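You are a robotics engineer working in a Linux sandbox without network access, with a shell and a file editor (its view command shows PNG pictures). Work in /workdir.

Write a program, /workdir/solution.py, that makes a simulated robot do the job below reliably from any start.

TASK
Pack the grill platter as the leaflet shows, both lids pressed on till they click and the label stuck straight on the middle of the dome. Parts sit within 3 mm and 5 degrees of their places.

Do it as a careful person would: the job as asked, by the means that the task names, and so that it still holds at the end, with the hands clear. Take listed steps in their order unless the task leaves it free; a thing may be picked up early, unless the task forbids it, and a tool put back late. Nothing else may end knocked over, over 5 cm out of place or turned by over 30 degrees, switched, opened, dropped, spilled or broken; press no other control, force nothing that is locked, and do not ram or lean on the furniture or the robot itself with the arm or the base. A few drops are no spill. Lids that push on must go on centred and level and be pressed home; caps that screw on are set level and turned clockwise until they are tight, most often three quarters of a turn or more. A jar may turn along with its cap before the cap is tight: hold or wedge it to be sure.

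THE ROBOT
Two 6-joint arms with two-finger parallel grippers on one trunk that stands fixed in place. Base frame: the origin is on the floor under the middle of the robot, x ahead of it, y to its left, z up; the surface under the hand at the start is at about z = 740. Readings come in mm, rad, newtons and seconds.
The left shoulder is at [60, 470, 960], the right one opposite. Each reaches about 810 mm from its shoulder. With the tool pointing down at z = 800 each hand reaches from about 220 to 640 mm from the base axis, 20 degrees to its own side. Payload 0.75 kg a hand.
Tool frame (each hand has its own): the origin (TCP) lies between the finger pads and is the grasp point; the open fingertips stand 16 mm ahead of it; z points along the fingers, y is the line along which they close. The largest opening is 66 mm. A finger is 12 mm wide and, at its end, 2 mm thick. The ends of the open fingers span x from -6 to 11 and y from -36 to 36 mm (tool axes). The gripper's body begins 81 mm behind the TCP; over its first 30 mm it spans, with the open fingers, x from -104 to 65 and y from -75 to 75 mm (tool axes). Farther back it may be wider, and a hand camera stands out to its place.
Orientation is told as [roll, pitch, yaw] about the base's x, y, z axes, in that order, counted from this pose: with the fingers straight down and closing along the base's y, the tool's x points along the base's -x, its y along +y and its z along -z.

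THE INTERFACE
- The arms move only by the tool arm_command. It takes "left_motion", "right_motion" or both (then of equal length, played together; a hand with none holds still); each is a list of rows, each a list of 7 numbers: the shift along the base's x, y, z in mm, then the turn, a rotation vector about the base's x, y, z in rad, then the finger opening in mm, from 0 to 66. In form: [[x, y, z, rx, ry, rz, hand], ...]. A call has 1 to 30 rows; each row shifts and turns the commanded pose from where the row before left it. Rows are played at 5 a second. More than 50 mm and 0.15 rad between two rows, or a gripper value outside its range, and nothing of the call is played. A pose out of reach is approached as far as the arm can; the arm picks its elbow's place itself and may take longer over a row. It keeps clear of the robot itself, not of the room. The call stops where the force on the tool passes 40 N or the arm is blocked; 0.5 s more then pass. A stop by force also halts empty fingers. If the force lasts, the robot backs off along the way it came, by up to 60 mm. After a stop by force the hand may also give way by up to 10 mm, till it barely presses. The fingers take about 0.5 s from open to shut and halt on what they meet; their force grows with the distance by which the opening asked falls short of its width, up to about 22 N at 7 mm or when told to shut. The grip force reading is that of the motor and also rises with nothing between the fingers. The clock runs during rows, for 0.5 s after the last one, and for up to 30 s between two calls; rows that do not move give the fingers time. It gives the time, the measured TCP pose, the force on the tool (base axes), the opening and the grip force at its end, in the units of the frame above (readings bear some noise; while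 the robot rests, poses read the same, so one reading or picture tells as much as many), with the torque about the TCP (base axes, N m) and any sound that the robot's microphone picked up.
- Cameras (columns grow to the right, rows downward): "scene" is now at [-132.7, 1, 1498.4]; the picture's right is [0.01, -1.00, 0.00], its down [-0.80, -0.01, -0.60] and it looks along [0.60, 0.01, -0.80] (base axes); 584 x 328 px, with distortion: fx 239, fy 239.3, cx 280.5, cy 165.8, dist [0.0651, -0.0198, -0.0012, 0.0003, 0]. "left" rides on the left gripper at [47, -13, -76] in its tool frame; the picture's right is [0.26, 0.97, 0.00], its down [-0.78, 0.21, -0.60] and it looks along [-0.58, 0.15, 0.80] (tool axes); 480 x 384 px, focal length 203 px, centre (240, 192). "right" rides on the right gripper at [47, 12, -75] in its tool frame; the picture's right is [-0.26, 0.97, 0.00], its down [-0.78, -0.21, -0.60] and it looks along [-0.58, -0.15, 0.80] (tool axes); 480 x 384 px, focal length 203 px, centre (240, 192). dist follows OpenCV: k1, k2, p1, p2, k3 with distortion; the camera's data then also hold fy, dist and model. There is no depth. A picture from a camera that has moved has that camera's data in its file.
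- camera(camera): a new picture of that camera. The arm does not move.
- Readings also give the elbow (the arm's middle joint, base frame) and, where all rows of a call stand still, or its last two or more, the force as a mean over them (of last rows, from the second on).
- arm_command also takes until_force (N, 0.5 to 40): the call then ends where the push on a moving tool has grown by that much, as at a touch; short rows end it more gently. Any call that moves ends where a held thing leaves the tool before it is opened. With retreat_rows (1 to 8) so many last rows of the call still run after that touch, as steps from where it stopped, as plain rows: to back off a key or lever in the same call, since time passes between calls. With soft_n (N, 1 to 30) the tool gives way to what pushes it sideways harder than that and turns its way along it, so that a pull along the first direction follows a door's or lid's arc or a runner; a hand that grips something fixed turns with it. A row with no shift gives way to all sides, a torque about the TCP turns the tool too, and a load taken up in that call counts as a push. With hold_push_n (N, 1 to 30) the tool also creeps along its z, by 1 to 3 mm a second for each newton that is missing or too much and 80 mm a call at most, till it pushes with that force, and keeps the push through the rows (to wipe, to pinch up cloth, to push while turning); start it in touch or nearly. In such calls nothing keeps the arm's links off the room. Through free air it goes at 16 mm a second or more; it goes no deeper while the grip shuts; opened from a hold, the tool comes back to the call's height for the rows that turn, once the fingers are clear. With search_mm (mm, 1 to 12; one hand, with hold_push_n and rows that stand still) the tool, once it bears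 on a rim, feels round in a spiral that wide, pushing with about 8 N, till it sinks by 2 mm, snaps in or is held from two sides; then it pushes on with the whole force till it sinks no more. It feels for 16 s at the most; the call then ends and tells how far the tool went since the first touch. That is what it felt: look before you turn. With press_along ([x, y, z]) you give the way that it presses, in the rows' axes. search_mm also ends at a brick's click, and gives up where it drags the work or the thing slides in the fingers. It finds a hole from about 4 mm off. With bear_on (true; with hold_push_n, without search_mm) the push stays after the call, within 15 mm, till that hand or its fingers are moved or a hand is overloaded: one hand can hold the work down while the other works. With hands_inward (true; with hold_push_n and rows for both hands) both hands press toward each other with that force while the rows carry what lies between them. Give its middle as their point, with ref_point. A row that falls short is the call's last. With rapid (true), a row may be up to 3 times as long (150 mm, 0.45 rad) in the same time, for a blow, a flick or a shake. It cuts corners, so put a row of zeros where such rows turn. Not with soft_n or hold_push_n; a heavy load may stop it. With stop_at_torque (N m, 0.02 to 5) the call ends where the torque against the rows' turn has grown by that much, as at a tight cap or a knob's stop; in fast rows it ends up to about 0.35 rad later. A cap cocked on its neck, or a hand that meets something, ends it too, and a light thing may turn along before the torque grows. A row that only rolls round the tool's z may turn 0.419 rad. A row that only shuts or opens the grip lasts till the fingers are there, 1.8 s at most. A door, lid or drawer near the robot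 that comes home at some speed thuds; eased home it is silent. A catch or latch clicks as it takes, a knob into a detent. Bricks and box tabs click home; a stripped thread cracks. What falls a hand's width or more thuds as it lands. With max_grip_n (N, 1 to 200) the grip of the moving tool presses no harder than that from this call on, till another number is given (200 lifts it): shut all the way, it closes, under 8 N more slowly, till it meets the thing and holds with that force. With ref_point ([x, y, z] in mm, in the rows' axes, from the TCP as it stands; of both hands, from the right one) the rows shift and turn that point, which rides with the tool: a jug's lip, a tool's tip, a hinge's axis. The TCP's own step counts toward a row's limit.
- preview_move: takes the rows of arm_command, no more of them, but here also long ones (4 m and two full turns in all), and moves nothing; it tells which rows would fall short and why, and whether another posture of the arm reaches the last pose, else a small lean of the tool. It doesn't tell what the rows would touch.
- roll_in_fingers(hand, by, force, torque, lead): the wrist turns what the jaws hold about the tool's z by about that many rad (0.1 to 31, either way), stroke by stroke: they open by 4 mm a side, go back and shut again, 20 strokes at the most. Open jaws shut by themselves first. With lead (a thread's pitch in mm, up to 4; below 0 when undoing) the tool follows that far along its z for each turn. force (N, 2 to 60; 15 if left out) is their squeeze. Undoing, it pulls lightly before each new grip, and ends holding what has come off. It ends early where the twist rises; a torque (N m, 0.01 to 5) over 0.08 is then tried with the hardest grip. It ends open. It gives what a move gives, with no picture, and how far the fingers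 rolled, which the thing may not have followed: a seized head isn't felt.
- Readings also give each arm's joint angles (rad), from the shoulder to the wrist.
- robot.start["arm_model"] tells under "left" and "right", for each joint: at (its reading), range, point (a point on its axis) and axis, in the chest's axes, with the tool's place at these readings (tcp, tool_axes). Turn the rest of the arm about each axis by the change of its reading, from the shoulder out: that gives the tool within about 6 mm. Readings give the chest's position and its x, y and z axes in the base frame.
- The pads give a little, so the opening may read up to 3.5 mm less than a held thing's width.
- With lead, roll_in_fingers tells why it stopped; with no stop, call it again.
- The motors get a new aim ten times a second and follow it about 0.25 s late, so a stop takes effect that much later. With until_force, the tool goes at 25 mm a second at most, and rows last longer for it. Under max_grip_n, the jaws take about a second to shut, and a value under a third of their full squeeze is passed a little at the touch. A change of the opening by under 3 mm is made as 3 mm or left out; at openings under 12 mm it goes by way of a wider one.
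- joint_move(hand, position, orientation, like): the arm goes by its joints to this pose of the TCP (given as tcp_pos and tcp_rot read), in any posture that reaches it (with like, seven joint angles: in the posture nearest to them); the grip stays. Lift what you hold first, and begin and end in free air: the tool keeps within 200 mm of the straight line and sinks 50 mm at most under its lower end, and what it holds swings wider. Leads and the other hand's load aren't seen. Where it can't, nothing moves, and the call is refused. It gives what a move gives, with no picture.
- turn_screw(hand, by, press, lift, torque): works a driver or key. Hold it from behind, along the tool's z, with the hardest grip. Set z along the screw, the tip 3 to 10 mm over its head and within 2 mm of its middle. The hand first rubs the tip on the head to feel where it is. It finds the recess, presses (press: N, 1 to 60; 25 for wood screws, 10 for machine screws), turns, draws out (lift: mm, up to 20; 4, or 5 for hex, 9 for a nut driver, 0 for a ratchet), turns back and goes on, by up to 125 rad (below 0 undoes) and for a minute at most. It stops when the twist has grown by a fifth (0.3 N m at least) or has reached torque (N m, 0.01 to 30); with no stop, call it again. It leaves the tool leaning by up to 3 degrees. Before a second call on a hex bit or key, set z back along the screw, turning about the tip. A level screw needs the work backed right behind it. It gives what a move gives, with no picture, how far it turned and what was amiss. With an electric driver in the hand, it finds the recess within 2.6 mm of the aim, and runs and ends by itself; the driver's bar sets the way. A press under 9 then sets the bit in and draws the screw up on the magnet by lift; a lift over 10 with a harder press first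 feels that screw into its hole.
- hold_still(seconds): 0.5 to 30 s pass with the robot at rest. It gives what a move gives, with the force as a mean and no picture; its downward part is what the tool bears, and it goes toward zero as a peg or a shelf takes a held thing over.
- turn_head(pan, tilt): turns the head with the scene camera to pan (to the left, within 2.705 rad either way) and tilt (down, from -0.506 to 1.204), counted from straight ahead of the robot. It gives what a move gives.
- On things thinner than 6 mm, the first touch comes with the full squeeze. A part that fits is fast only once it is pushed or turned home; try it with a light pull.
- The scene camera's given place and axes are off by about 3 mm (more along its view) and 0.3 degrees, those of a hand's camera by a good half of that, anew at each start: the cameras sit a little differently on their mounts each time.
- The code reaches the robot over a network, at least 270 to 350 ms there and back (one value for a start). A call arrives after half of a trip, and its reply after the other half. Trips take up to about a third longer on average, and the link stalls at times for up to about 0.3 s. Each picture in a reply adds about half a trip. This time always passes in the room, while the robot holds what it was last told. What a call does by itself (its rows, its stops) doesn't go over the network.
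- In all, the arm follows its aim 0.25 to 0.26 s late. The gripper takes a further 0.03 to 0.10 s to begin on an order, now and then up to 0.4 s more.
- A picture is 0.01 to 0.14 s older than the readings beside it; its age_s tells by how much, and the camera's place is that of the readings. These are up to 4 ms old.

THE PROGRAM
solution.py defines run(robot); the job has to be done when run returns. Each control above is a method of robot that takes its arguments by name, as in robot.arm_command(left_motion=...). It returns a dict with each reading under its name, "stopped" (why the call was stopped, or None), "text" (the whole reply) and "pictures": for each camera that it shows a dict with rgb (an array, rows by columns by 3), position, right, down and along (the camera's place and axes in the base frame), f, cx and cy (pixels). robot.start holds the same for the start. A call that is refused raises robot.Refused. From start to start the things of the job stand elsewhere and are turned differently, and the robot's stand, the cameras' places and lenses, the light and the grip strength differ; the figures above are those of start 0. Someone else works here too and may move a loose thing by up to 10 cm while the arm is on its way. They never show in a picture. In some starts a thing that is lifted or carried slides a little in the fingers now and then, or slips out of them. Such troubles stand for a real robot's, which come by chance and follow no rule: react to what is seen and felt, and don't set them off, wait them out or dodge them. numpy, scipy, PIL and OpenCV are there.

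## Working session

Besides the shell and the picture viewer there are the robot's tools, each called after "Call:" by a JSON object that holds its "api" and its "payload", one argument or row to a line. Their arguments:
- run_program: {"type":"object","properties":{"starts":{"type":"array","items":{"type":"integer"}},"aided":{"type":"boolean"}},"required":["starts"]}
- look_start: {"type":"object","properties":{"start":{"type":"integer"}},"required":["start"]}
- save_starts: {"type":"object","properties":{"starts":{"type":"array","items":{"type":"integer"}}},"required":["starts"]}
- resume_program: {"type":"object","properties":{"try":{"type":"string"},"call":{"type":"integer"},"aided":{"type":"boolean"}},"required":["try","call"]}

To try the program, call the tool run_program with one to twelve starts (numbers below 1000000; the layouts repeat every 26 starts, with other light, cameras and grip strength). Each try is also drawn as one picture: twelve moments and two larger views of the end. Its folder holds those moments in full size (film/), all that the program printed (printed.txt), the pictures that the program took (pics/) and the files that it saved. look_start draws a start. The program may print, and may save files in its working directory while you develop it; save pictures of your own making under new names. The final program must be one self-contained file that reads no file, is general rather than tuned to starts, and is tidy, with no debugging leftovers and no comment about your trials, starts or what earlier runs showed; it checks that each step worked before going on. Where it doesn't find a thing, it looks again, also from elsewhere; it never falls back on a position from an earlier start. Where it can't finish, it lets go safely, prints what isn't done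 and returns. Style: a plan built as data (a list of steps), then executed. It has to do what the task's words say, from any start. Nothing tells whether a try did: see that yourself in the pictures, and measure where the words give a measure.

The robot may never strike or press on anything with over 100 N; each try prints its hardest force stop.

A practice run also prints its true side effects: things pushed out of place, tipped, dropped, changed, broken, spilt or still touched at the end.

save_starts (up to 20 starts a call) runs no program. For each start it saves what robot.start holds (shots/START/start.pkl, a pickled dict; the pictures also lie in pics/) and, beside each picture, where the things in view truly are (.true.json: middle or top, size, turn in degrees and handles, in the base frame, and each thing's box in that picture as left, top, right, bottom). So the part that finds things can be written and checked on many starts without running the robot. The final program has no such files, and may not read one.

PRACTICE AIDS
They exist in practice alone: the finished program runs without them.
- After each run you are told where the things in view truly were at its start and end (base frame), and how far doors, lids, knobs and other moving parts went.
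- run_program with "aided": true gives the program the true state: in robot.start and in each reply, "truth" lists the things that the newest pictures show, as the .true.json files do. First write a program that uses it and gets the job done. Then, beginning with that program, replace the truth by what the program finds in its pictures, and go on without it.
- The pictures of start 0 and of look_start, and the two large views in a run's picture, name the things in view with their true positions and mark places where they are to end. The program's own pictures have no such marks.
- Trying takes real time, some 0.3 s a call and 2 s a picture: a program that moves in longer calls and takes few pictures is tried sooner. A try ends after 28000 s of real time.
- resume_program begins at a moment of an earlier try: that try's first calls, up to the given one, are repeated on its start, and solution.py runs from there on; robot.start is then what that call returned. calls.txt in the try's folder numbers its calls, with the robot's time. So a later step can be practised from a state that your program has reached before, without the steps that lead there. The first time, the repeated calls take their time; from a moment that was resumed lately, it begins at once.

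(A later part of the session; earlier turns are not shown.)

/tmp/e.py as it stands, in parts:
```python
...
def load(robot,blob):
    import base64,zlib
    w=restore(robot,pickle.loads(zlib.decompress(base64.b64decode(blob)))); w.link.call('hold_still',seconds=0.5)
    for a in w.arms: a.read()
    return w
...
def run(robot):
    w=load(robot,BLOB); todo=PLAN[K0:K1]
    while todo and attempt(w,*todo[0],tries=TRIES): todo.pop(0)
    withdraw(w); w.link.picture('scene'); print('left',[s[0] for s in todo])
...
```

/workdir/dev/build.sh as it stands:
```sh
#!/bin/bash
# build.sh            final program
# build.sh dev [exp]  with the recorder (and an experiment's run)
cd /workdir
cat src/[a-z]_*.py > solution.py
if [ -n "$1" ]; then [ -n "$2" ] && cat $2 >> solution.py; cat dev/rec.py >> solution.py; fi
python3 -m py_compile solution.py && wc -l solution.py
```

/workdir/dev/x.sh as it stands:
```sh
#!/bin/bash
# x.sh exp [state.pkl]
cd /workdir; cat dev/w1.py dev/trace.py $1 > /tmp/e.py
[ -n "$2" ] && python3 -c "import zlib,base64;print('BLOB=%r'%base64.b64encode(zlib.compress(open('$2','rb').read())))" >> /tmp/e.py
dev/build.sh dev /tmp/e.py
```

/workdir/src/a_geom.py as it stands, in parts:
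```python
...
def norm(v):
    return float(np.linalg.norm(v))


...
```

```bash
cd /workdir; cat dev/trace.py dev/rec.py dev/none.py dev/from.py dev/w1.py dev/fl.py dev/fit.py dev/pic.py dev/ed.py
```

```text
_ff=open('fits.pkl','wb')
_tf=open('trace.txt','w',1)
def say(*a): print(*a,file=_tf)
def _trace():
    print=say
    g=globals()
    def n(w): return len(w.link.robot.log)-1
    fit0=World.fit_to
    def fit_to(w,a,*A,**K):
        pickle.dump((a.name,A[1],save(w,None)),_ff); _ff.flush()
        b=a.pose; f=fit0(w,a,*A,**K); d=gap_between(b,a.pose)
        out='%d look %s'%(n(w),a.name[0]); out+=' %s %s'%(d[:3],np.degrees(d[3:]))
        out+=' '+' '.join('%s%d/%d'%(t.kind[:3],*f.support[t]) for t in f.support if t and f.support[t][1]>=10 and (t is a.held or t.kind in('tray','dome','label','cup lid') or f.support[t][0]<.6*f.support[t][1]))
        l=w.all('label')
        if l and l[0].origin is not None and l[0].holder is None:
            o=inv(w.the('dome').pose)@l[0].pose; t={KN.get(t['name']):t for t in w.link.robot.truth or []}
            out+=' LABEL %s %.1f tilt %.0f'%(apply(o,(42.5,0,0))[:2]-42.5*rot_z(yaw_of(o))[:2,0],np.degrees(yaw_of(o)),np.degrees(tilt_of(o)))+' '.join(str([t[k]['centre'],t[k]['yaw'],t[k]['foot_top_z'][1]]) for k in('label','dome') if k in t)
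        print(' ',out); return f
    World.fit_to=fit_to
    ease0=Arm.ease_to
    def ease(a,T,point=(0,0,0),*A,**K):
        m=a.miss(T,point); ease0(a,T,point,*A,**K); print('   ',len(a.link.robot.log)-1,'ease',m,'->',a.miss(T,point),'%.1fdeg'%np.degrees(norm(gap_between(a.pose,T)[3:])))
    Arm.ease_to=ease
    press0=Arm.press
    def press(a,T,point,f):
        r=press0(a,T,point,f); print('   ',len(a.link.robot.log)-1,'press',f,'miss',a.miss(T,point),'F',a.reading('contact_force'),'clicks',a.link.clicks,r or ''); return r
    Arm.press=press
    def err(w,th):
        c=[t for t in (w.link.robot.truth or []) if KN.get(t['name'],t['name'])==th.kind]
        if not c: return ''
        t=min(c,key=lambda t:norm(np.array(t['centre'])-th.place)); return 'truth %s z%s yaw %.0f tilt %s'%(np.array(t['centre'][:2])-th.place[:2],t['foot_top_z'],t['yaw'],t['tilt'])
    g['err']=err
    pick0=pick
    def pick1(w,a,th,G):
        T=th.pose@G; print(n(w),'PICK',a.name,th.kind,th.place,'tilt %.0f'%np.degrees(tilt_of(T)),'stretch %.3f'%a.chain.stretch(T)); pick0(w,a,th,G)
        d=gap_between(inv(G),th.local); print('   held gap %.1f'%a.gap,d[:3],np.degrees(d[3:]),err(w,th))
    g['pick']=pick1
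    drag0=drag
    def drag1(w,a,th,T,s):
        p=th.place; print(n(w),'DRAG',a.name,p,s,'tilt %.0f'%np.degrees(tilt_of(T))); drag0(w,a,th,T,s); print('   went',th.place-p,err(w,th))
    g['drag']=drag1
    place0=place
    def place1(w,a,goal):
        th=a.held; place0(w,a,goal); print(n(w),'SET',th.kind,'off',th.place-goal()[:3,3],err(w,th),'| tray',err(w,w.the('tray'))[:20])
    g['place']=place1
    settle0=World.settle
    def settle(w,th,m,yaw):
        settle0(w,th,m,yaw); print('  ',n(w),'found',th.kind,th.place,'%.0f'%np.degrees(yaw),err(w,th))
    World.settle=settle
    t0=Trouble.__init__
    def t1(s,*a): t0(s,*a); print('TROUBLE',*a)
    Trouble.__init__=t1
    at0=attempt
    def at1(w,name,*A,**K):
        k=[i for i,s in enumerate(PLAN) if s[0]==name and (A[0] is not pack or s[3]==A[2])][0]; save(w,'state%02d.pkl'%k)
        print(n(w),'STEP',k,name,'t',w.link.readings['t']); return at0(w,name,*A,**K)
    g['attempt']=at1
    for nm in('peel_label','pass_label','lay_label','press_home'):
        def wrap_(f0,nm):
            def f(w,*A):
                save(w,'state_%s.pkl'%nm); print(n(w),nm.upper(),'t',w.link.readings['t']); f0(w,*A)
            return f
        g[nm]=wrap_(g[nm],nm)
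_trace()


import pickle, traceback
np.set_printoptions(precision=1,suppress=True,linewidth=190,formatter={'float':lambda v:'%5.1f'%v})


class Rec:
    def __init__(s,robot):
        s._r=robot; s.start=robot.start; s.Refused=robot.Refused; s.log=[('start',{},s.slim(robot.start))]; s.truth=robot.start.get('truth')
    def slim(s,rep):
        d=dict(rep); d['pictures']={k:{a:b for a,b in p.items() if a!='rgb'} for k,p in rep.get('pictures',{}).items()}; return d
    def __getattr__(s,name):
        def f(**kw):
            try: rep=getattr(s._r,name)(**kw)
            except s.Refused as e:
                s.log.append((name,kw,{'refused':str(e)})); raise
            s.log.append((name,kw,s.slim(rep))); s.truth=rep.get('truth') or s.truth
            return rep
        return f
_run=run
def run(robot):
    r=Rec(robot)
    try: _run(r)
    except Exception: traceback.print_exc(file=__import__('sys').stdout)
    finally: pickle.dump(r.log,open('log.pkl','wb'))

def run(robot):
    w=load(robot,BLOB); todo=PLAN[K0:K1]
    while todo and attempt(w,*todo[0],tries=TRIES): todo.pop(0)
    withdraw(w); w.link.picture('scene'); print('left',[s[0] for s in todo])


KN={'platter tray':'tray','cheese-topped patty':'cheese patty','beef sausage':'sausage','clear dome lid':'dome','platter label':'label','label feeder':'feeder'}
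def tpose(t): return frame([t['centre'][0],t['centre'][1],t['foot_top_z'][0]],rot_z(math.radians(t['yaw'])))
def truth_things(w,truth,sp=.4):
    for t in truth:
        k=KN.get(t['name'],t['name']); T=tpose(t)
        if k=='feeder': continue
        if k=='label': k='feeder'; T=T@inv(LABEL_ON_FEEDER)
        th=Thing(k,w.belief); th.put(T,RESTING*sp); w.things.append(th)
def tr(robot,*names):
    for t in robot.truth:
        if any(n in t['name'] for n in names): print('   truth',t['name'],t['centre'],t['size'],t['yaw'],t['tilt'],t['foot_top_z'])
def save(w,fn='state.pkl'):
    """dev only: keep the belief for resume_program"""
    d=dict(x=w.belief.x,cov=w.belief.cov,arms={a.name:{k:v for k,v in a.__dict__.items() if k not in('link','belief','chain','held')} for a in w.arms},chains={a.name:a.chain.__dict__ for a in w.arms},
      things=[({k:v for k,v in t.__dict__.items() if k not in('belief','holder','body')},t.holder and t.holder.name) for t in w.things],held={a.name:a.held and w.things.index(a.held) for a in w.arms})
    d['at']=len(w.link.robot.log)-1
    if fn is None: return d
    pickle.dump(d,open(fn,'wb'))
def load(robot,blob):
    import base64,zlib
    w=restore(robot,pickle.loads(zlib.decompress(base64.b64decode(blob)))); w.link.call('hold_still',seconds=0.5)
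    for a in w.arms: a.read()
    return w
def restore(robot,d):
    w=World.__new__(World); w.link=Link(robot); w.belief=Belief(); w.things=[]
    for n in('left','right'):
        a=Arm.__new__(Arm); a.__dict__.update(d['arms'][n]); a.link,a.belief,a.held=w.link,w.belief,None; a.chain=Chain.__new__(Chain); a.chain.__dict__.update(d['chains'][n]); setattr(w,n,a)
    w.arms=(w.left,w.right)
    for dd,holder in d['things']:
        t=Thing(dd['kind'],w.belief); t.__dict__.update(dd); t.holder=holder and getattr(w,holder); w.things.append(t)
    for a in w.arms:
        if d['held'][a.name] is not None: a.held=w.things[d['held'][a.name]]
    w.belief.x,w.belief.cov=d['x'],d['cov']
    return w
# library: re-fit recorded looks with the current source
import sys,os
exec(open('/workdir/dev/off.py').read()); exec(open('/workdir/dev/w1.py').read())
class Run:
    def __init__(s,name):
        s.dir=name if '/' in name else sorted(glob.glob('/workdir/runs/%s*'%name))[0]; s.log=pickle.load(open(s.dir+'/log.pkl','rb')); s.fits={}
        files=sorted(glob.glob(s.dir+'/pics/*.png')); n={c:[f for f in files if f.endswith(c+'.png')] for c in('scene','left','right')}; s.pics={}
        for i,(nm,kw,rep) in list(enumerate(s.log))[::-1]:
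            for c in rep.get('pictures',{}):
                if n[c]: s.pics[i,c]=n[c].pop()
        if os.path.exists(s.dir+'/fits.pkl'):
            f=open(s.dir+'/fits.pkl','rb')
            while True:
                try: a,sp,d=pickle.load(f)
                except EOFError: break
                s.fits.setdefault(d['at'],[]).append((a,sp,d))
    def picture(s,i,c): return dict(s.log[i][2]['pictures'][c],rgb=cv2.imread(s.pics[i,c])[...,::-1].copy())
    def truth(s,i): return {(KN.get(t['name'],t['name']),k):t for k,t in enumerate(s.log[i][2].get('truth') or [])}
    def setup(s,i,k=-1):
        import copy
        a,sp,d=s.fits[i][k]; w=restore(FakeRobot(s.log[0][2]),copy.deepcopy(d)); arm=getattr(w,a)
        for t in w.things: t.body=KINDS[t.kind][0]
        w.link.picture=lambda c:s.picture(i,c)
        for e in w.arms: e.read=lambda:None
        return w,arm,w.view_from(arm),sp
def overlay(f,sc=1.5,mp=None,crop=None,text='',things=None):
    v=f.view; im=(255*np.clip(v.rgb[...,::-1]/255.,0,1)**.8).astype(np.uint8)
    if mp: m=v.maps[mp]; im=np.repeat((255*(m-m.min())/(m.max()-m.min())).astype(np.uint8)[...,None],3,2)
    im=cv2.resize(im,None,fx=sc,fy=sc,interpolation=cv2.INTER_CUBIC)
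    def dot(uv,c):
        for u in ((uv+.5)*sc-.5):
            if 0<=u[0]<im.shape[1]-2 and 0<=u[1]<im.shape[0]-2: im[int(u[1]+.5):int(u[1]+.5)+1+(sc>2),int(u[0]+.5):int(u[0]+.5)+1+(sc>2)]=c
    for t in things or f.things:
        for g in thing_edges(v,t,2): uv,d=v.project(g[1]); dot(uv[d>15],(0,255,255))
        for local,n,px,sh in f.measure(t,2)[0]: dot(px,(255,0,255))
    im=im[::-1,::-1].copy()
    if crop: x,y,w,h=[int(c*sc) for c in crop]; im=im[y:y+h,x:x+w].copy()
    cv2.putText(im,text,(3,14),0,.5,(0,255,255)); return im
# fit.py run cols scale [map=red] [cx,y,w,h] [-p] idx.. : re-fit and draw (-p: the prior)
exec(open('/workdir/dev/fl.py').read()); A=sys.argv[1:]; R=Run(A[0]); ims=[]; mp=crop=None
for a in A[3:]:
    if a.startswith('map='): mp=a[4:] or None
    elif a[0]=='c': crop=list(map(int,a[1:].split(','))) if a[1:] else None
    elif a.isdigit():
        w,arm,v,sp=R.setup(int(a)); f=w.fit_to(arm,v,(sp if '-p' not in A else ()))
        print(a,' '.join('%s%d/%d'%(t.kind[:3],*f.support[t]) for t in f.support if f.support[t][1]>5)); ims.append(overlay(f,float(A[2]),mp,crop,a))
sheet(ims,int(A[1]),'/workdir/pics/m.png')
import sys,pickle,glob,cv2,numpy as np
# pic.py run cols scale idx... (log indices; idx:x,y,w,h crops in upright picture)
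run=sys.argv[1]; run=run if '/' in run else sorted(glob.glob('runs/%s*'%run))[0]
log=pickle.load(open(run+'/log.pkl','rb')); files=sorted(glob.glob(run+'/pics/*.png')); n={c:[f for f in files if f.endswith(c+'.png')] for c in('scene','left','right')}; m={}
for i,(name,kw,rep) in enumerate(log):
    for c in rep.get('pictures',{}): m[i]=n[c].pop(0)
cols,sc=int(sys.argv[2]),float(sys.argv[3]); ims=[]; crop=None; want=[]
for a in sys.argv[4:]:
    if a[0]=='c': crop=list(map(int,a[1:].split(','))) if a[1:] else None; continue
    if '-' in a: lo,hi=a.split('-')[:2]; cam=(a.split('-')+[''])[2]; want+=[(i,crop) for i in m if int(lo)<=i<=int(hi) and cam in m[i]]
    else: want.append((int(a),crop))
for k,crop in want:
    f=m[k]; i=cv2.imread(f)
    if 'scene' not in f: i=i[::-1,::-1]
    if crop: x,y,w,h=crop; i=i[y:y+h,x:x+w]
    i=cv2.resize((255*(i/255.)**.8).astype(np.uint8),None,fx=sc,fy=sc,interpolation=cv2.INTER_CUBIC if sc>=1 else cv2.INTER_AREA); cv2.putText(i,'%d %s'%(k,f.split('_')[-1][:-4]),(3,14),0,.5,(0,255,255)); ims.append(i)
H=max(i.shape[0] for i in ims);W=max(i.shape[1] for i in ims)
ims=[cv2.copyMakeBorder(i,0,H-i.shape[0],0,W-i.shape[1],0) for i in ims]
while len(ims)%cols: ims.append(ims[0]*0)
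cv2.imwrite('pics/m.png',np.vstack([np.hstack(ims[r:r+cols]) for r in range(0,len(ims),cols)]))
def sub(fn,a,b):
    fn='/workdir/'+fn; s=open(fn).read(); assert s.count(a)==1,(fn,s.count(a),a); open(fn,'w').write(s.replace(a,b))
```

```bash
cd /workdir; dev/x.sh dev/none.py
```

```text
2100 solution.py
```

Call:
{"api": "run_program", "payload": {
  "starts": [1,2,3,4,5,6],
  "aided": true
}}

```text
start 1: the program ran to its end; ended at 1247 s after 510 calls; force stops 0; side effects: none; picture: runs/035_start1/film.png
truly, at the start (base frame, mm): platter tray middle [514.0, 201.0, 753.0], turned -90.0 degrees; plain patty middle [313.0, -83.0, 757.0], turned -92.0 degrees; cheese-topped patty middle [403.0, -87.0, 758.0], turned -92.0 degrees; plain patty middle [310.0, -168.0, 757.0], turned -92.0 degrees; cheese-topped patty middle [400.0, -172.0, 758.0], turned -92.0 degrees; plain patty middle [306.0, -253.0, 757.0], turned -92.0 degrees; cheese-topped patty middle [396.0, -257.0, 758.0], turned -92.0 degrees; beef sausage middle [267.0, 219.0, 759.0], turned -86.0 degrees; beef sausage middle [277.0, 80.0, 759.0], turned -86.0 degrees; beef sausage middle [317.0, 223.0, 759.0], turned -86.0 degrees; beef sausage middle [327.0, 83.0, 759.0], turned -86.0 degrees; butter cup middle [516.0, -17.0, 756.0], turned -109.0 degrees; platter label middle [666.0, -174.0, 815.0], turned -103.0 degrees; cup lid middle [604.0, -26.0, 745.0], turned -72.0 degrees; clear dome lid middle [469.0, 549.0, 771.0], turned 7.0 degrees; sausage board middle [297.0, 151.0, 744.0], turned -86.0 degrees
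truly, at the end (base frame, mm): platter tray middle [514.0, 200.0, 753.0], turned -90.0 degrees; plain patty middle [582.0, 306.0, 753.0], turned -89.0 degrees; cheese-topped patty middle [513.0, 306.0, 754.0], turned -89.0 degrees; plain patty middle [445.0, 302.0, 753.0], turned 92.0 degrees; cheese-topped patty middle [585.0, 96.0, 754.0], turned 90.0 degrees; plain patty middle [514.0, 97.0, 753.0], turned 87.0 degrees; cheese-topped patty middle [444.0, 95.0, 754.0], turned -88.0 degrees; beef sausage middle [601.0, 201.0, 755.0], turned -89.0 degrees; beef sausage middle [564.0, 202.0, 755.0], turned -89.0 degrees; beef sausage middle [427.0, 200.0, 755.0], turned -89.0 degrees; beef sausage middle [463.0, 199.0, 755.0], turned -90.0 degrees; platter label middle [516.0, 201.0, 803.0], turned -91.0 degrees; cup lid middle [515.0, 200.0, 774.0], turned -84.0 degrees; clear dome lid middle [514.0, 200.0, 789.0], turned 90.0 degrees; patty board middle [355.0, -170.0, 744.0], turned -92.0 degrees
Trying to pack a plain patty: the left arm was stopped: stopped in row 7 (left hand): the held thing left the tool; the commanded pose is now the measured one
The platter is packed.

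start 2: the program ran to its end; ended at 1200 s after 493 calls; force stops 0; side effects: none; picture: runs/035_start2/film.png
truly, at the start (base frame, mm): platter tray middle [504.0, 217.0, 753.0], turned -87.0 degrees; plain patty middle [316.0, -80.0, 757.0], turned -98.0 degrees; cheese-topped patty middle [405.0, -93.0, 758.0], turned -98.0 degrees; plain patty middle [304.0, -164.0, 757.0], turned -98.0 degrees; cheese-topped patty middle [393.0, -178.0, 758.0], turned -98.0 degrees; plain patty middle [291.0, -248.0, 757.0], turned -98.0 degrees; cheese-topped patty middle [380.0, -262.0, 758.0], turned -98.0 degrees; beef sausage middle [271.0, 304.0, 759.0], turned -87.0 degrees; beef sausage middle [277.0, 164.0, 759.0], turned -87.0 degrees; beef sausage middle [321.0, 306.0, 759.0], turned -87.0 degrees; beef sausage middle [327.0, 166.0, 759.0], turned -87.0 degrees; butter cup middle [517.0, -72.0, 756.0], turned -85.0 degrees; platter label middle [550.0, -200.0, 815.0], turned -102.0 degrees; cup lid middle [588.0, 1.0, 745.0], turned -96.0 degrees; clear dome lid middle [453.0, 578.0, 771.0], turned -2.0 degrees; patty board middle [348.0, -171.0, 744.0], turned -98.0 degrees
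truly, at the end (base frame, mm): platter tray middle [503.0, 220.0, 753.0], turned -88.0 degrees; plain patty middle [569.0, 327.0, 753.0], turned -86.0 degrees; cheese-topped patty middle [498.0, 326.0, 754.0], turned -88.0 degrees; plain patty middle [430.0, 321.0, 753.0], turned 92.0 degrees; cheese-topped patty middle [577.0, 121.0, 754.0], turned 93.0 degrees; plain patty middle [506.0, 117.0, 753.0], turned 92.0 degrees; cheese-topped patty middle [436.0, 113.0, 754.0], turned -87.0 degrees; beef sausage middle [590.0, 223.0, 755.0], turned -87.0 degrees; beef sausage middle [553.0, 223.0, 755.0], turned -87.0 degrees; beef sausage middle [416.0, 217.0, 755.0], turned -88.0 degrees; beef sausage middle [452.0, 219.0, 755.0], turned -87.0 degrees; platter label middle [508.0, 222.0, 803.0], turned -91.0 degrees; cup lid middle [503.0, 220.0, 774.0], turned -107.0 degrees; clear dome lid middle [503.0, 220.0, 789.0], turned -88.0 degrees; sausage board middle [299.0, 235.0, 744.0], turned -87.0 degrees; patty board middle [348.0, -171.0, 744.0], turned -98.0 degrees
Trying to pack a plain patty: the plain patty isn't where it should be
The platter is packed.

start 3: the program ran to its end; ended at 918 s after 366 calls; force stops 0; side effects: none; picture: runs/035_start3/film.png
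truly, at the start (base frame, mm): platter tray middle [541.0, 189.0, 753.0], turned -92.0 degrees; plain patty middle [339.0, -59.0, 757.0], turned -86.0 degrees; cheese-topped patty middle [429.0, -52.0, 758.0], turned -86.0 degrees; plain patty middle [345.0, -143.0, 757.0], turned -86.0 degrees; cheese-topped patty middle [435.0, -137.0, 758.0], turned -86.0 degrees; plain patty middle [351.0, -228.0, 757.0], turned -86.0 degrees; cheese-topped patty middle [441.0, -222.0, 758.0], turned -86.0 degrees; beef sausage middle [322.0, 308.0, 759.0], turned -94.0 degrees; beef sausage middle [312.0, 168.0, 759.0], turned -94.0 degrees; beef sausage middle [372.0, 304.0, 759.0], turned -94.0 degrees; beef sausage middle [362.0, 165.0, 759.0], turned -94.0 degrees; butter cup middle [540.0, -30.0, 756.0], turned -94.0 degrees; platter label middle [607.0, -144.0, 815.0], turned -103.0 degrees; cup lid middle [614.0, -35.0, 745.0], turned -90.0 degrees; clear dome lid middle [470.0, 532.0, 771.0], turned -1.0 degrees; sausage board middle [342.0, 236.0, 744.0], turned -94.0 degrees
truly, at the end (base frame, mm): platter tray middle [540.0, 189.0, 753.0], turned -92.0 degrees; plain patty middle [613.0, 293.0, 753.0], turned -88.0 degrees; cheese-topped patty middle [543.0, 295.0, 754.0], turned -91.0 degrees; plain patty middle [474.0, 294.0, 753.0], turned 88.0 degrees; cheese-topped patty middle [606.0, 85.0, 754.0], turned -85.0 degrees; plain patty middle [536.0, 87.0, 753.0], turned 87.0 degrees; cheese-topped patty middle [466.0, 86.0, 754.0], turned -90.0 degrees; beef sausage middle [626.0, 189.0, 755.0], turned -91.0 degrees; beef sausage middle [591.0, 188.0, 755.0], turned -92.0 degrees; beef sausage middle [454.0, 191.0, 755.0], turned -92.0 degrees; beef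 sausage middle [490.0, 191.0, 755.0], turned -92.0 degrees; butter cup middle [547.0, -3.0, 762.0], turned -158.0 degrees; platter label middle [607.0, -144.0, 815.0], turned -103.0 degrees; cup lid middle [614.0, -35.0, 745.0], turned -90.0 degrees; clear dome lid middle [470.0, 532.0, 771.0], turned -1.0 degrees; sausage board middle [342.0, 236.0, 744.0], turned -94.0 degrees
Trying to put the butter cup in the middle: the left arm was stopped: stopped in row 12 (left hand): the held thing left the tool; the commanded pose is now the measured one
Trying to put the butter cup in the middle: the butter cup isn't where it should be
Trying to put the butter cup in the middle: the butter cup isn't where it should be
Trying to put the butter cup in the middle: the butter cup isn't where it should be
Trying to put the butter cup in the middle: the butter cup isn't where it should be
Not done: put the butter cup in the middle; close the butter cup; close the dome; stick the label on; smooth the label

start 4: the program ran to its end; ended at 1421 s after 598 calls; force stops 0; side effects: none; picture: runs/035_start4/film.png
truly, at the start (base frame, mm): platter tray middle [499.0, 105.0, 753.0], turned -86.0 degrees; plain patty middle [307.0, -180.0, 757.0], turned -87.0 degrees; cheese-topped patty middle [397.0, -175.0, 758.0], turned -87.0 degrees; plain patty middle [311.0, -265.0, 757.0], turned -87.0 degrees; cheese-topped patty middle [401.0, -260.0, 758.0], turned -87.0 degrees; plain patty middle [315.0, -350.0, 757.0], turned -87.0 degrees; cheese-topped patty middle [405.0, -345.0, 758.0], turned -87.0 degrees; beef sausage middle [279.0, 146.0, 759.0], turned -92.0 degrees; beef sausage middle [275.0, 6.0, 759.0], turned -92.0 degrees; beef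 sausage middle [329.0, 145.0, 759.0], turned -92.0 degrees; beef sausage middle [325.0, 5.0, 759.0], turned -92.0 degrees; butter cup middle [519.0, -141.0, 756.0], turned -85.0 degrees; platter label middle [696.0, -208.0, 815.0], turned -96.0 degrees; cup lid middle [616.0, -127.0, 745.0], turned -67.0 degrees; clear dome lid middle [424.0, 466.0, 771.0], turned -2.0 degrees; sausage board middle [302.0, 75.0, 744.0], turned -92.0 degrees
truly, at the end (base frame, mm): platter tray middle [489.0, 111.0, 753.0], turned -87.0 degrees; plain patty middle [552.0, 220.0, 753.0], turned -87.0 degrees; cheese-topped patty middle [481.0, 215.0, 754.0], turned -88.0 degrees; plain patty middle [412.0, 211.0, 753.0], turned -88.0 degrees; cheese-topped patty middle [563.0, 10.0, 754.0], turned -86.0 degrees; plain patty middle [493.0, 7.0, 753.0], turned -86.0 degrees; cheese-topped patty middle [424.0, 3.0, 754.0], turned -88.0 degrees; beef sausage middle [575.0, 115.0, 755.0], turned -86.0 degrees; beef sausage middle [540.0, 115.0, 755.0], turned -86.0 degrees; beef sausage middle [401.0, 106.0, 755.0], turned -86.0 degrees; beef sausage middle [438.0, 109.0, 755.0], turned -86.0 degrees; platter label middle [489.0, 112.0, 803.0], turned -88.0 degrees; cup lid middle [489.0, 112.0, 774.0], turned -66.0 degrees; clear dome lid middle [489.0, 111.0, 789.0], turned -87.0 degrees; patty board middle [356.0, -263.0, 744.0], turned -87.0 degrees
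Trying to pack a sausage: the sausage didn't come between the fingers
The platter is packed.

start 5: the program ran to its end; ended at 582 s after 235 calls; force stops 0; side effects: none; picture: runs/035_start5/film.png
truly, at the start (base frame, mm): platter tray middle [521.0, 183.0, 753.0], turned -88.0 degrees; plain patty middle [288.0, -64.0, 757.0], turned -85.0 degrees; cheese-topped patty middle [378.0, -57.0, 758.0], turned -85.0 degrees; plain patty middle [295.0, -149.0, 757.0], turned -85.0 degrees; cheese-topped patty middle [385.0, -142.0, 758.0], turned -85.0 degrees; plain patty middle [302.0, -234.0, 757.0], turned -85.0 degrees; cheese-topped patty middle [392.0, -226.0, 758.0], turned -85.0 degrees; beef sausage middle [279.0, 278.0, 759.0], turned -91.0 degrees; beef sausage middle [277.0, 138.0, 759.0], turned -91.0 degrees; beef sausage middle [329.0, 277.0, 759.0], turned -91.0 degrees; beef sausage middle [327.0, 137.0, 759.0], turned -91.0 degrees; butter cup middle [505.0, -42.0, 756.0], turned -99.0 degrees; platter label middle [667.0, -144.0, 815.0], turned -86.0 degrees; cup lid middle [600.0, -32.0, 745.0], turned -105.0 degrees; clear dome lid middle [439.0, 558.0, 771.0], turned -2.0 degrees; sausage board middle [303.0, 207.0, 744.0], turned -91.0 degrees
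truly, at the end (base frame, mm): platter tray middle [521.0, 183.0, 753.0], turned -89.0 degrees; plain patty middle [588.0, 291.0, 753.0], turned -89.0 degrees; cheese-topped patty middle [518.0, 289.0, 754.0], turned -91.0 degrees; plain patty middle [448.0, 285.0, 753.0], turned 91.0 degrees; cheese-topped patty middle [592.0, 83.0, 754.0], turned -89.0 degrees; plain patty middle [523.0, 80.0, 753.0], turned 91.0 degrees; cheese-topped patty middle [452.0, 77.0, 754.0], turned -86.0 degrees; beef sausage middle [609.0, 188.0, 755.0], turned -88.0 degrees; beef sausage middle [277.0, 138.0, 759.0], turned -91.0 degrees; beef sausage middle [329.0, 277.0, 759.0], turned -91.0 degrees; beef sausage middle [327.0, 137.0, 759.0], turned -91.0 degrees; butter cup middle [484.0, -102.0, 756.0], turned -102.0 degrees; platter label middle [667.0, -144.0, 815.0], turned -86.0 degrees; cup lid middle [600.0, -32.0, 745.0], turned -105.0 degrees; clear dome lid middle [439.0, 558.0, 771.0], turned -2.0 degrees; sausage board middle [303.0, 207.0, 744.0], turned -91.0 degrees
Trying to pack a sausage: the sausage let the fingers shut to 16 mm
Trying to pack a sausage: no hand can bring the sausage to its place
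Trying to pack a sausage: no hand can bring the sausage to its place
Trying to pack a sausage: no hand can bring the sausage to its place
Trying to pack a sausage: no hand can bring the sausage to its place
Not done: pack a sausage; pack a sausage; pack a sausage; pack a sausage; put the butter cup in the middle; close the butter cup; close the dome; stick the label on; smooth the label

start 6: the program ran to its end; ended at 1263 s after 522 calls; force stops 0; side effects: none; picture: runs/035_start6/film.png
truly, at the start (base frame, mm): platter tray middle [497.0, 217.0, 753.0], turned -87.0 degrees; plain patty middle [314.0, -52.0, 757.0], turned -87.0 degrees; cheese-topped patty middle [404.0, -46.0, 758.0], turned -87.0 degrees; plain patty middle [319.0, -136.0, 757.0], turned -87.0 degrees; cheese-topped patty middle [409.0, -131.0, 758.0], turned -87.0 degrees; plain patty middle [324.0, -221.0, 757.0], turned -87.0 degrees; cheese-topped patty middle [414.0, -216.0, 758.0], turned -87.0 degrees; beef sausage middle [272.0, 263.0, 759.0], turned -88.0 degrees; beef sausage middle [277.0, 124.0, 759.0], turned -88.0 degrees; beef sausage middle [322.0, 265.0, 759.0], turned -88.0 degrees; beef sausage middle [327.0, 125.0, 759.0], turned -88.0 degrees; butter cup middle [521.0, 2.0, 756.0], turned -82.0 degrees; platter label middle [529.0, -236.0, 815.0], turned -55.0 degrees; cup lid middle [633.0, -60.0, 745.0], turned -121.0 degrees; clear dome lid middle [434.0, 571.0, 771.0], turned -5.0 degrees; sausage board middle [300.0, 194.0, 744.0], turned -88.0 degrees
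truly, at the end (base frame, mm): platter tray middle [492.0, 218.0, 753.0], turned -86.0 degrees; plain patty middle [555.0, 327.0, 753.0], turned 93.0 degrees; cheese-topped patty middle [486.0, 319.0, 754.0], turned -81.0 degrees; plain patty middle [415.0, 315.0, 753.0], turned 92.0 degrees; cheese-topped patty middle [571.0, 118.0, 754.0], turned -80.0 degrees; plain patty middle [499.0, 116.0, 753.0], turned 91.0 degrees; cheese-topped patty middle [428.0, 109.0, 754.0], turned -82.0 degrees; beef sausage middle [578.0, 225.0, 755.0], turned -85.0 degrees; beef sausage middle [406.0, 211.0, 755.0], turned -85.0 degrees; beef sausage middle [441.0, 214.0, 755.0], turned -85.0 degrees; platter label middle [493.0, 218.0, 803.0], turned -86.0 degrees; cup lid middle [493.0, 217.0, 774.0], turned -141.0 degrees; clear dome lid middle [492.0, 218.0, 789.0], turned -86.0 degrees; sausage board middle [300.0, 194.0, 744.0], turned -88.0 degrees
Trying to close the butter cup: the cup lid isn't where it should be
The platter is packed.
```

```bash
cd /workdir; ls runs/035_start1 | head -40; ls runs/035_start1/film; cat runs/035_start1/printed.txt | tail -5; tail -3 runs/035_start1/calls.txt | cut -c1-300
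```

```text
calls.txt
film
film.png
fits.pkl
log.pkl
pics
printed.txt
solution.py
state00.pkl
state01.pkl
state02.pkl
state03.pkl
state04.pkl
state05.pkl
state06.pkl
state07.pkl
state08.pkl
state09.pkl
state10.pkl
state11.pkl
state12.pkl
state13.pkl
state14.pkl
state15.pkl
state_lay_label.pkl
state_pass_label.pkl
state_peel_label.pkl
state_press_home.pkl
trace.txt
00_0s.png
01_42s.png
02_90s.png
03_134s.png
04_193s.png
05_281s.png
06_444s.png
07_616s.png
08_804s.png
09_943s.png
10_1105s.png
11_1247s.png
Trying to pack a plain patty: the left arm was stopped: stopped in row 7 (left hand): the held thing left the tool; the commanded pose is now the measured one
The platter is packed.
508 1238.4 s arm_command
509 1245.3 s arm_command
510 1246.6 s arm_command
```

View /workdir/runs/035_start2/film.png

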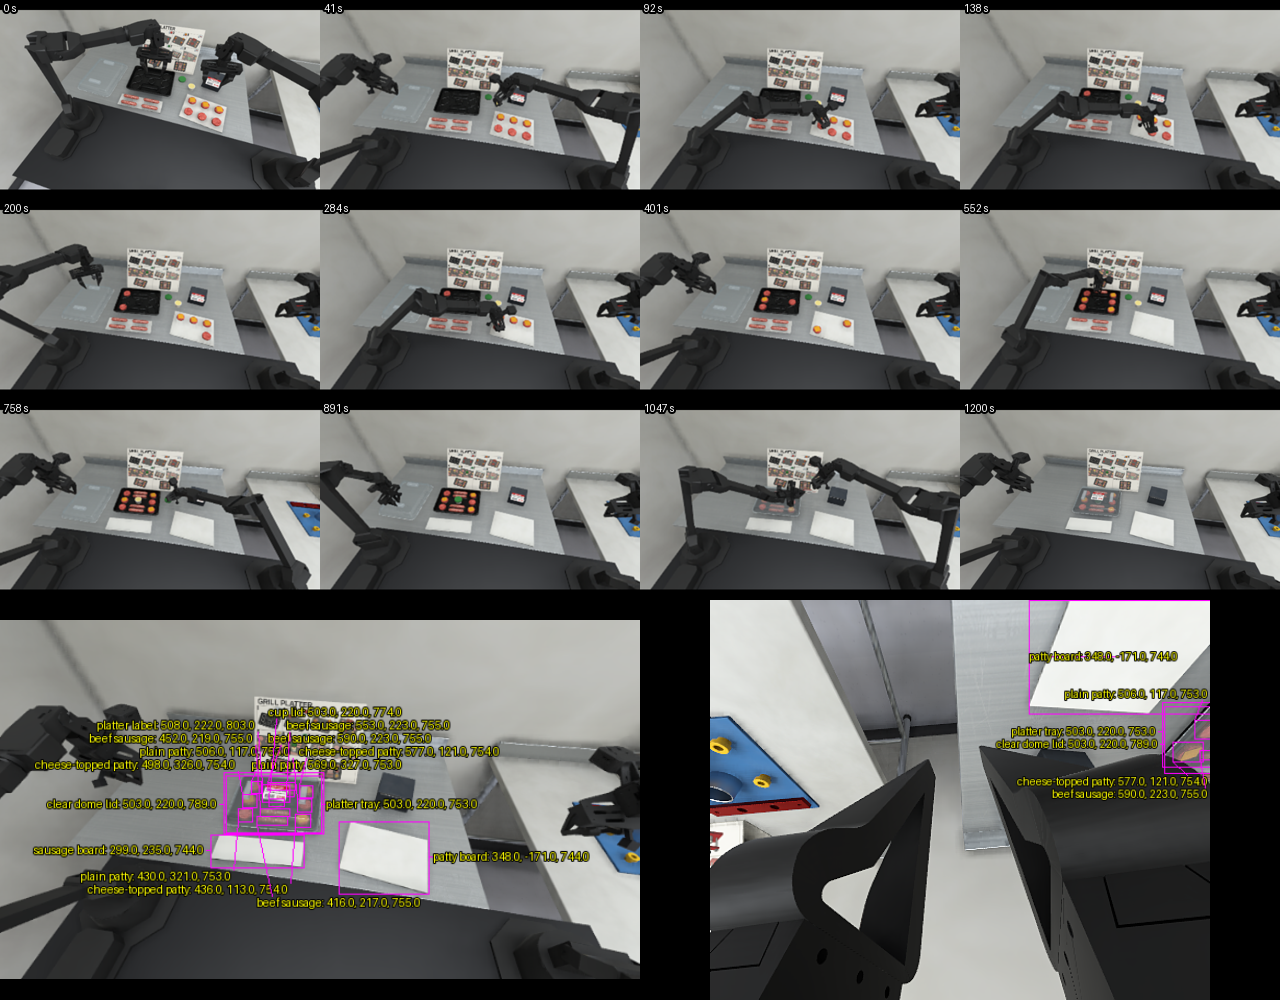

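```bash
cd /workdir; cat > dev/score.py <<'E'
# score.py run.. : errors of the last known truth of aided runs;  score.py - : paste "truly, at the end" lines
import sys,glob,pickle,re,numpy as np
def rz(a): a=np.radians(a); return np.array([[np.cos(a),-np.sin(a)],[np.sin(a),np.cos(a)]])
def wrap(a,p): return (a+p/2)%p-p/2
P={'plain patty':[(-105,70),(-105,-70),(105,0)],'cheese-topped patty':[(-105,0),(105,70),(105,-70)],'beef sausage':[(0,y) for y in(87,51,-51,-87)],'butter cup':[(0,0)],'cup lid':[(0,0)],'clear dome lid':[(0,0)],'platter label':[(0,0)]}
def score(T):
    tr=[t for t in T if t[0]=='platter tray']
    if not tr: return 'no tray'
    _,c,yaw=tr[0]; out=[]; bad=[]
    for k,ps in P.items():
        s=[]
        for n,p,y in T:
            if n!=k: continue
            l=rz(-yaw)@(np.array(p[:2])-c[:2]); d=min(np.linalg.norm(l-q) for q in ps); a=wrap(y-yaw,90 if 'patty' in k else 360 if 'label' in k else 180)
            if 'cup' in k: a=0
            s.append('%.1f/%d'%(d,round(a))+('' if k in('plain patty','cheese-topped patty','beef sausage') else '@%d'%p[2]))
            if d>3 or (abs(a)>5 and k!='plain patty'): bad.append(k.split()[-1])
        out.append(k.split()[0][:3]+('' if 'patty' in k else k.split()[-1][:3])+' '+' '.join(s))
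    return ' | '.join(out)+'  BAD %s'%bad*bool(bad)
if sys.argv[1]=='-':
    for line in sys.stdin:
        T=[(m[0].strip(),np.array(eval(m[1])),float(m[2])) for m in re.findall(r'(?:: |; )([a-z\- ]+) middle (\[[^\]]*\]), turned (-?[\d.]+)',line)]
        if T: print(score(T))
else:
  for a in sys.argv[1:]:
    for r in sorted(glob.glob('/workdir/runs/%s*'%a)):
        log=pickle.load(open(r+'/log.pkl','rb')); tr=[e[2]['truth'] for e in log if e[2].get('truth')]
        if tr: print(r.split('/')[-1],score([(t['name'],np.array(t['centre']),t['yaw']) for t in tr[-1]]))
E
python3 dev/score.py 035; python3 - <<'E'
import pickle
log=pickle.load(open('/workdir/runs/035_start2/log.pkl','rb'))
tr=[e[2]['truth'] for e in log if e[2].get('truth')]
for t in tr[-1]: print(t)
E
```

```text
035_start1 pla 2.2/1 3.2/2 2.0/-3 | che 1.4/1 1.4/0 0.0/2 | beesau 1.0/1 2.2/1 0.0/1 1.0/0 | butcup 1.0/0@760 | cuplid 1.0/0@774 | clelid 0.0/0@789 | plalab 2.2/-1@803  BAD ['patty']
035_start2 pla 0.5/2 1.6/0 2.0/0 | che 1.7/0 3.5/1 0.8/1 | beesau 0.1/1 1.6/1 0.1/0 0.8/1 | butcup 0.0/0@760 | cuplid 0.0/0@774 | clelid 0.0/0@789 | plalab 5.4/-3@803  BAD ['patty', 'label']
035_start3 pla 1.6/4 2.4/0 3.0/-1 | che 1.3/1 3.4/7 0.6/2 | beesau 3.2/1 0.8/0 1.4/0 1.0/0 | butcup 192.1/0@762 | cuplid 235.9/0@745 | clelid 350.1/-89@771 | plalab 339.7/-11@815  BAD ['patty', 'sausage', 'cup', 'lid', 'lid', 'label']
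035_start4 pla 1.5/0 2.0/-1 1.7/1 | che 2.6/-1 1.4/1 0.8/-1 | beesau 1.0/1 1.3/1 1.2/1 0.7/1 | butcup 1.0/0@760 | cuplid 1.0/0@774 | clelid 0.0/0@789 | plalab 1.0/-1@803
035_start5 pla 2.1/0 2.1/0 2.0/0 | che 1.5/-2 3.9/0 0.9/3 | beesau 3.6/1 162.9/-2 142.0/-2 115.9/-2 | butcup 287.4/0@756 | cuplid 229.1/0@745 | clelid 383.9/87@771 | plalab 358.1/3@815  BAD ['patty', 'sausage', 'sausage', 'sausage', 'sausage', 'cup', 'lid', 'lid', 'label']
035_start6 pla 0.8/-1 2.9/-2 2.8/-3 | che 4.0/5 1.9/6 1.6/4 | beesau 1.2/1 1.0/1 1.2/1 0.5/1 | butcup 1.4/0@760 | cuplid 1.4/0@774 | clelid 0.0/0@789 | plalab 1.0/0@803  BAD ['patty', 'patty']
{'name': 'platter tray', 'centre': [503.0, 220.0, 753.0], 'size': [320.0, 240.0, 26.0], 'yaw': -88.0, 'tilt': 0, 'foot_top_z': [740.0, 766.0]}
{'name': 'plain patty', 'centre': [569.0, 327.0, 753.0], 'size': [52.0, 52.0, 18.0], 'yaw': -86.0, 'tilt': 0, 'foot_top_z': [744.0, 762.0]}
{'name': 'cheese-topped patty', 'centre': [498.0, 326.0, 754.0], 'size': [52.0, 52.0, 20.0], 'yaw': -88.0, 'tilt': 0, 'foot_top_z': [744.0, 764.0]}
{'name': 'plain patty', 'centre': [430.0, 321.0, 753.0], 'size': [52.0, 52.0, 18.0], 'yaw': 92.0, 'tilt': 0, 'foot_top_z': [744.0, 762.0]}
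{'name': 'cheese-topped patty', 'centre': [577.0, 121.0, 754.0], 'size': [52.0, 52.0, 20.0], 'yaw': 93.0, 'tilt': 0, 'foot_top_z': [744.0, 764.0]}
{'name': 'plain patty', 'centre': [506.0, 117.0, 753.0], 'size': [52.0, 52.0, 18.0], 'yaw': 92.0, 'tilt': 0, 'foot_top_z': [744.0, 762.0]}
{'name': 'cheese-topped patty', 'centre': [436.0, 113.0, 754.0], 'size': [52.0, 52.0, 20.0], 'yaw': -87.0, 'tilt': 0, 'foot_top_z': [744.0, 764.0]}
{'name': 'beef sausage', 'centre': [590.0, 223.0, 755.0], 'size': [110.0, 24.0, 23.0], 'yaw': -87.0, 'tilt': 0, 'foot_top_z': [744.0, 767.0]}
{'name': 'beef sausage', 'centre': [553.0, 223.0, 755.0], 'size': [110.0, 24.0, 23.0], 'yaw': -87.0, 'tilt': 0, 'foot_top_z': [744.0, 767.0]}
{'name': 'beef sausage', 'centre': [416.0, 217.0, 755.0], 'size': [110.0, 24.0, 23.0], 'yaw': -88.0, 'tilt': 0, 'foot_top_z': [744.0, 767.0]}
{'name': 'beef sausage', 'centre': [452.0, 219.0, 755.0], 'size': [110.0, 24.0, 23.0], 'yaw': -87.0, 'tilt': 0, 'foot_top_z': [744.0, 767.0]}
{'name': 'butter cup', 'centre': [503.0, 220.0, 760.0], 'size': [49.0, 49.0, 32.0], 'yaw': -93.0, 'tilt': 0, 'foot_top_z': [744.0, 776.0]}
{'name': 'platter label', 'centre': [508.0, 222.0, 803.0], 'size': [85.0, 70.0, 0.0], 'yaw': -91.0, 'tilt': 0, 'foot_top_z': [803.0, 804.0]}
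{'name': 'cup lid', 'centre': [503.0, 220.0, 774.0], 'size': [56.0, 56.0, 11.0], 'yaw': -107.0, 'tilt': 0, 'foot_top_z': [768.0, 779.0]}
{'name': 'clear dome lid', 'centre': [503.0, 220.0, 789.0], 'size': [330.0, 250.0, 62.0], 'yaw': -88.0, 'tilt': 0, 'foot_top_z': [758.0, 820.0]}
{'name': 'sausage board', 'centre': [299.0, 235.0, 744.0], 'size': [290.0, 90.0, 8.0], 'yaw': -87.0, 'tilt': 0, 'foot_top_z': [740.0, 748.0]}
```

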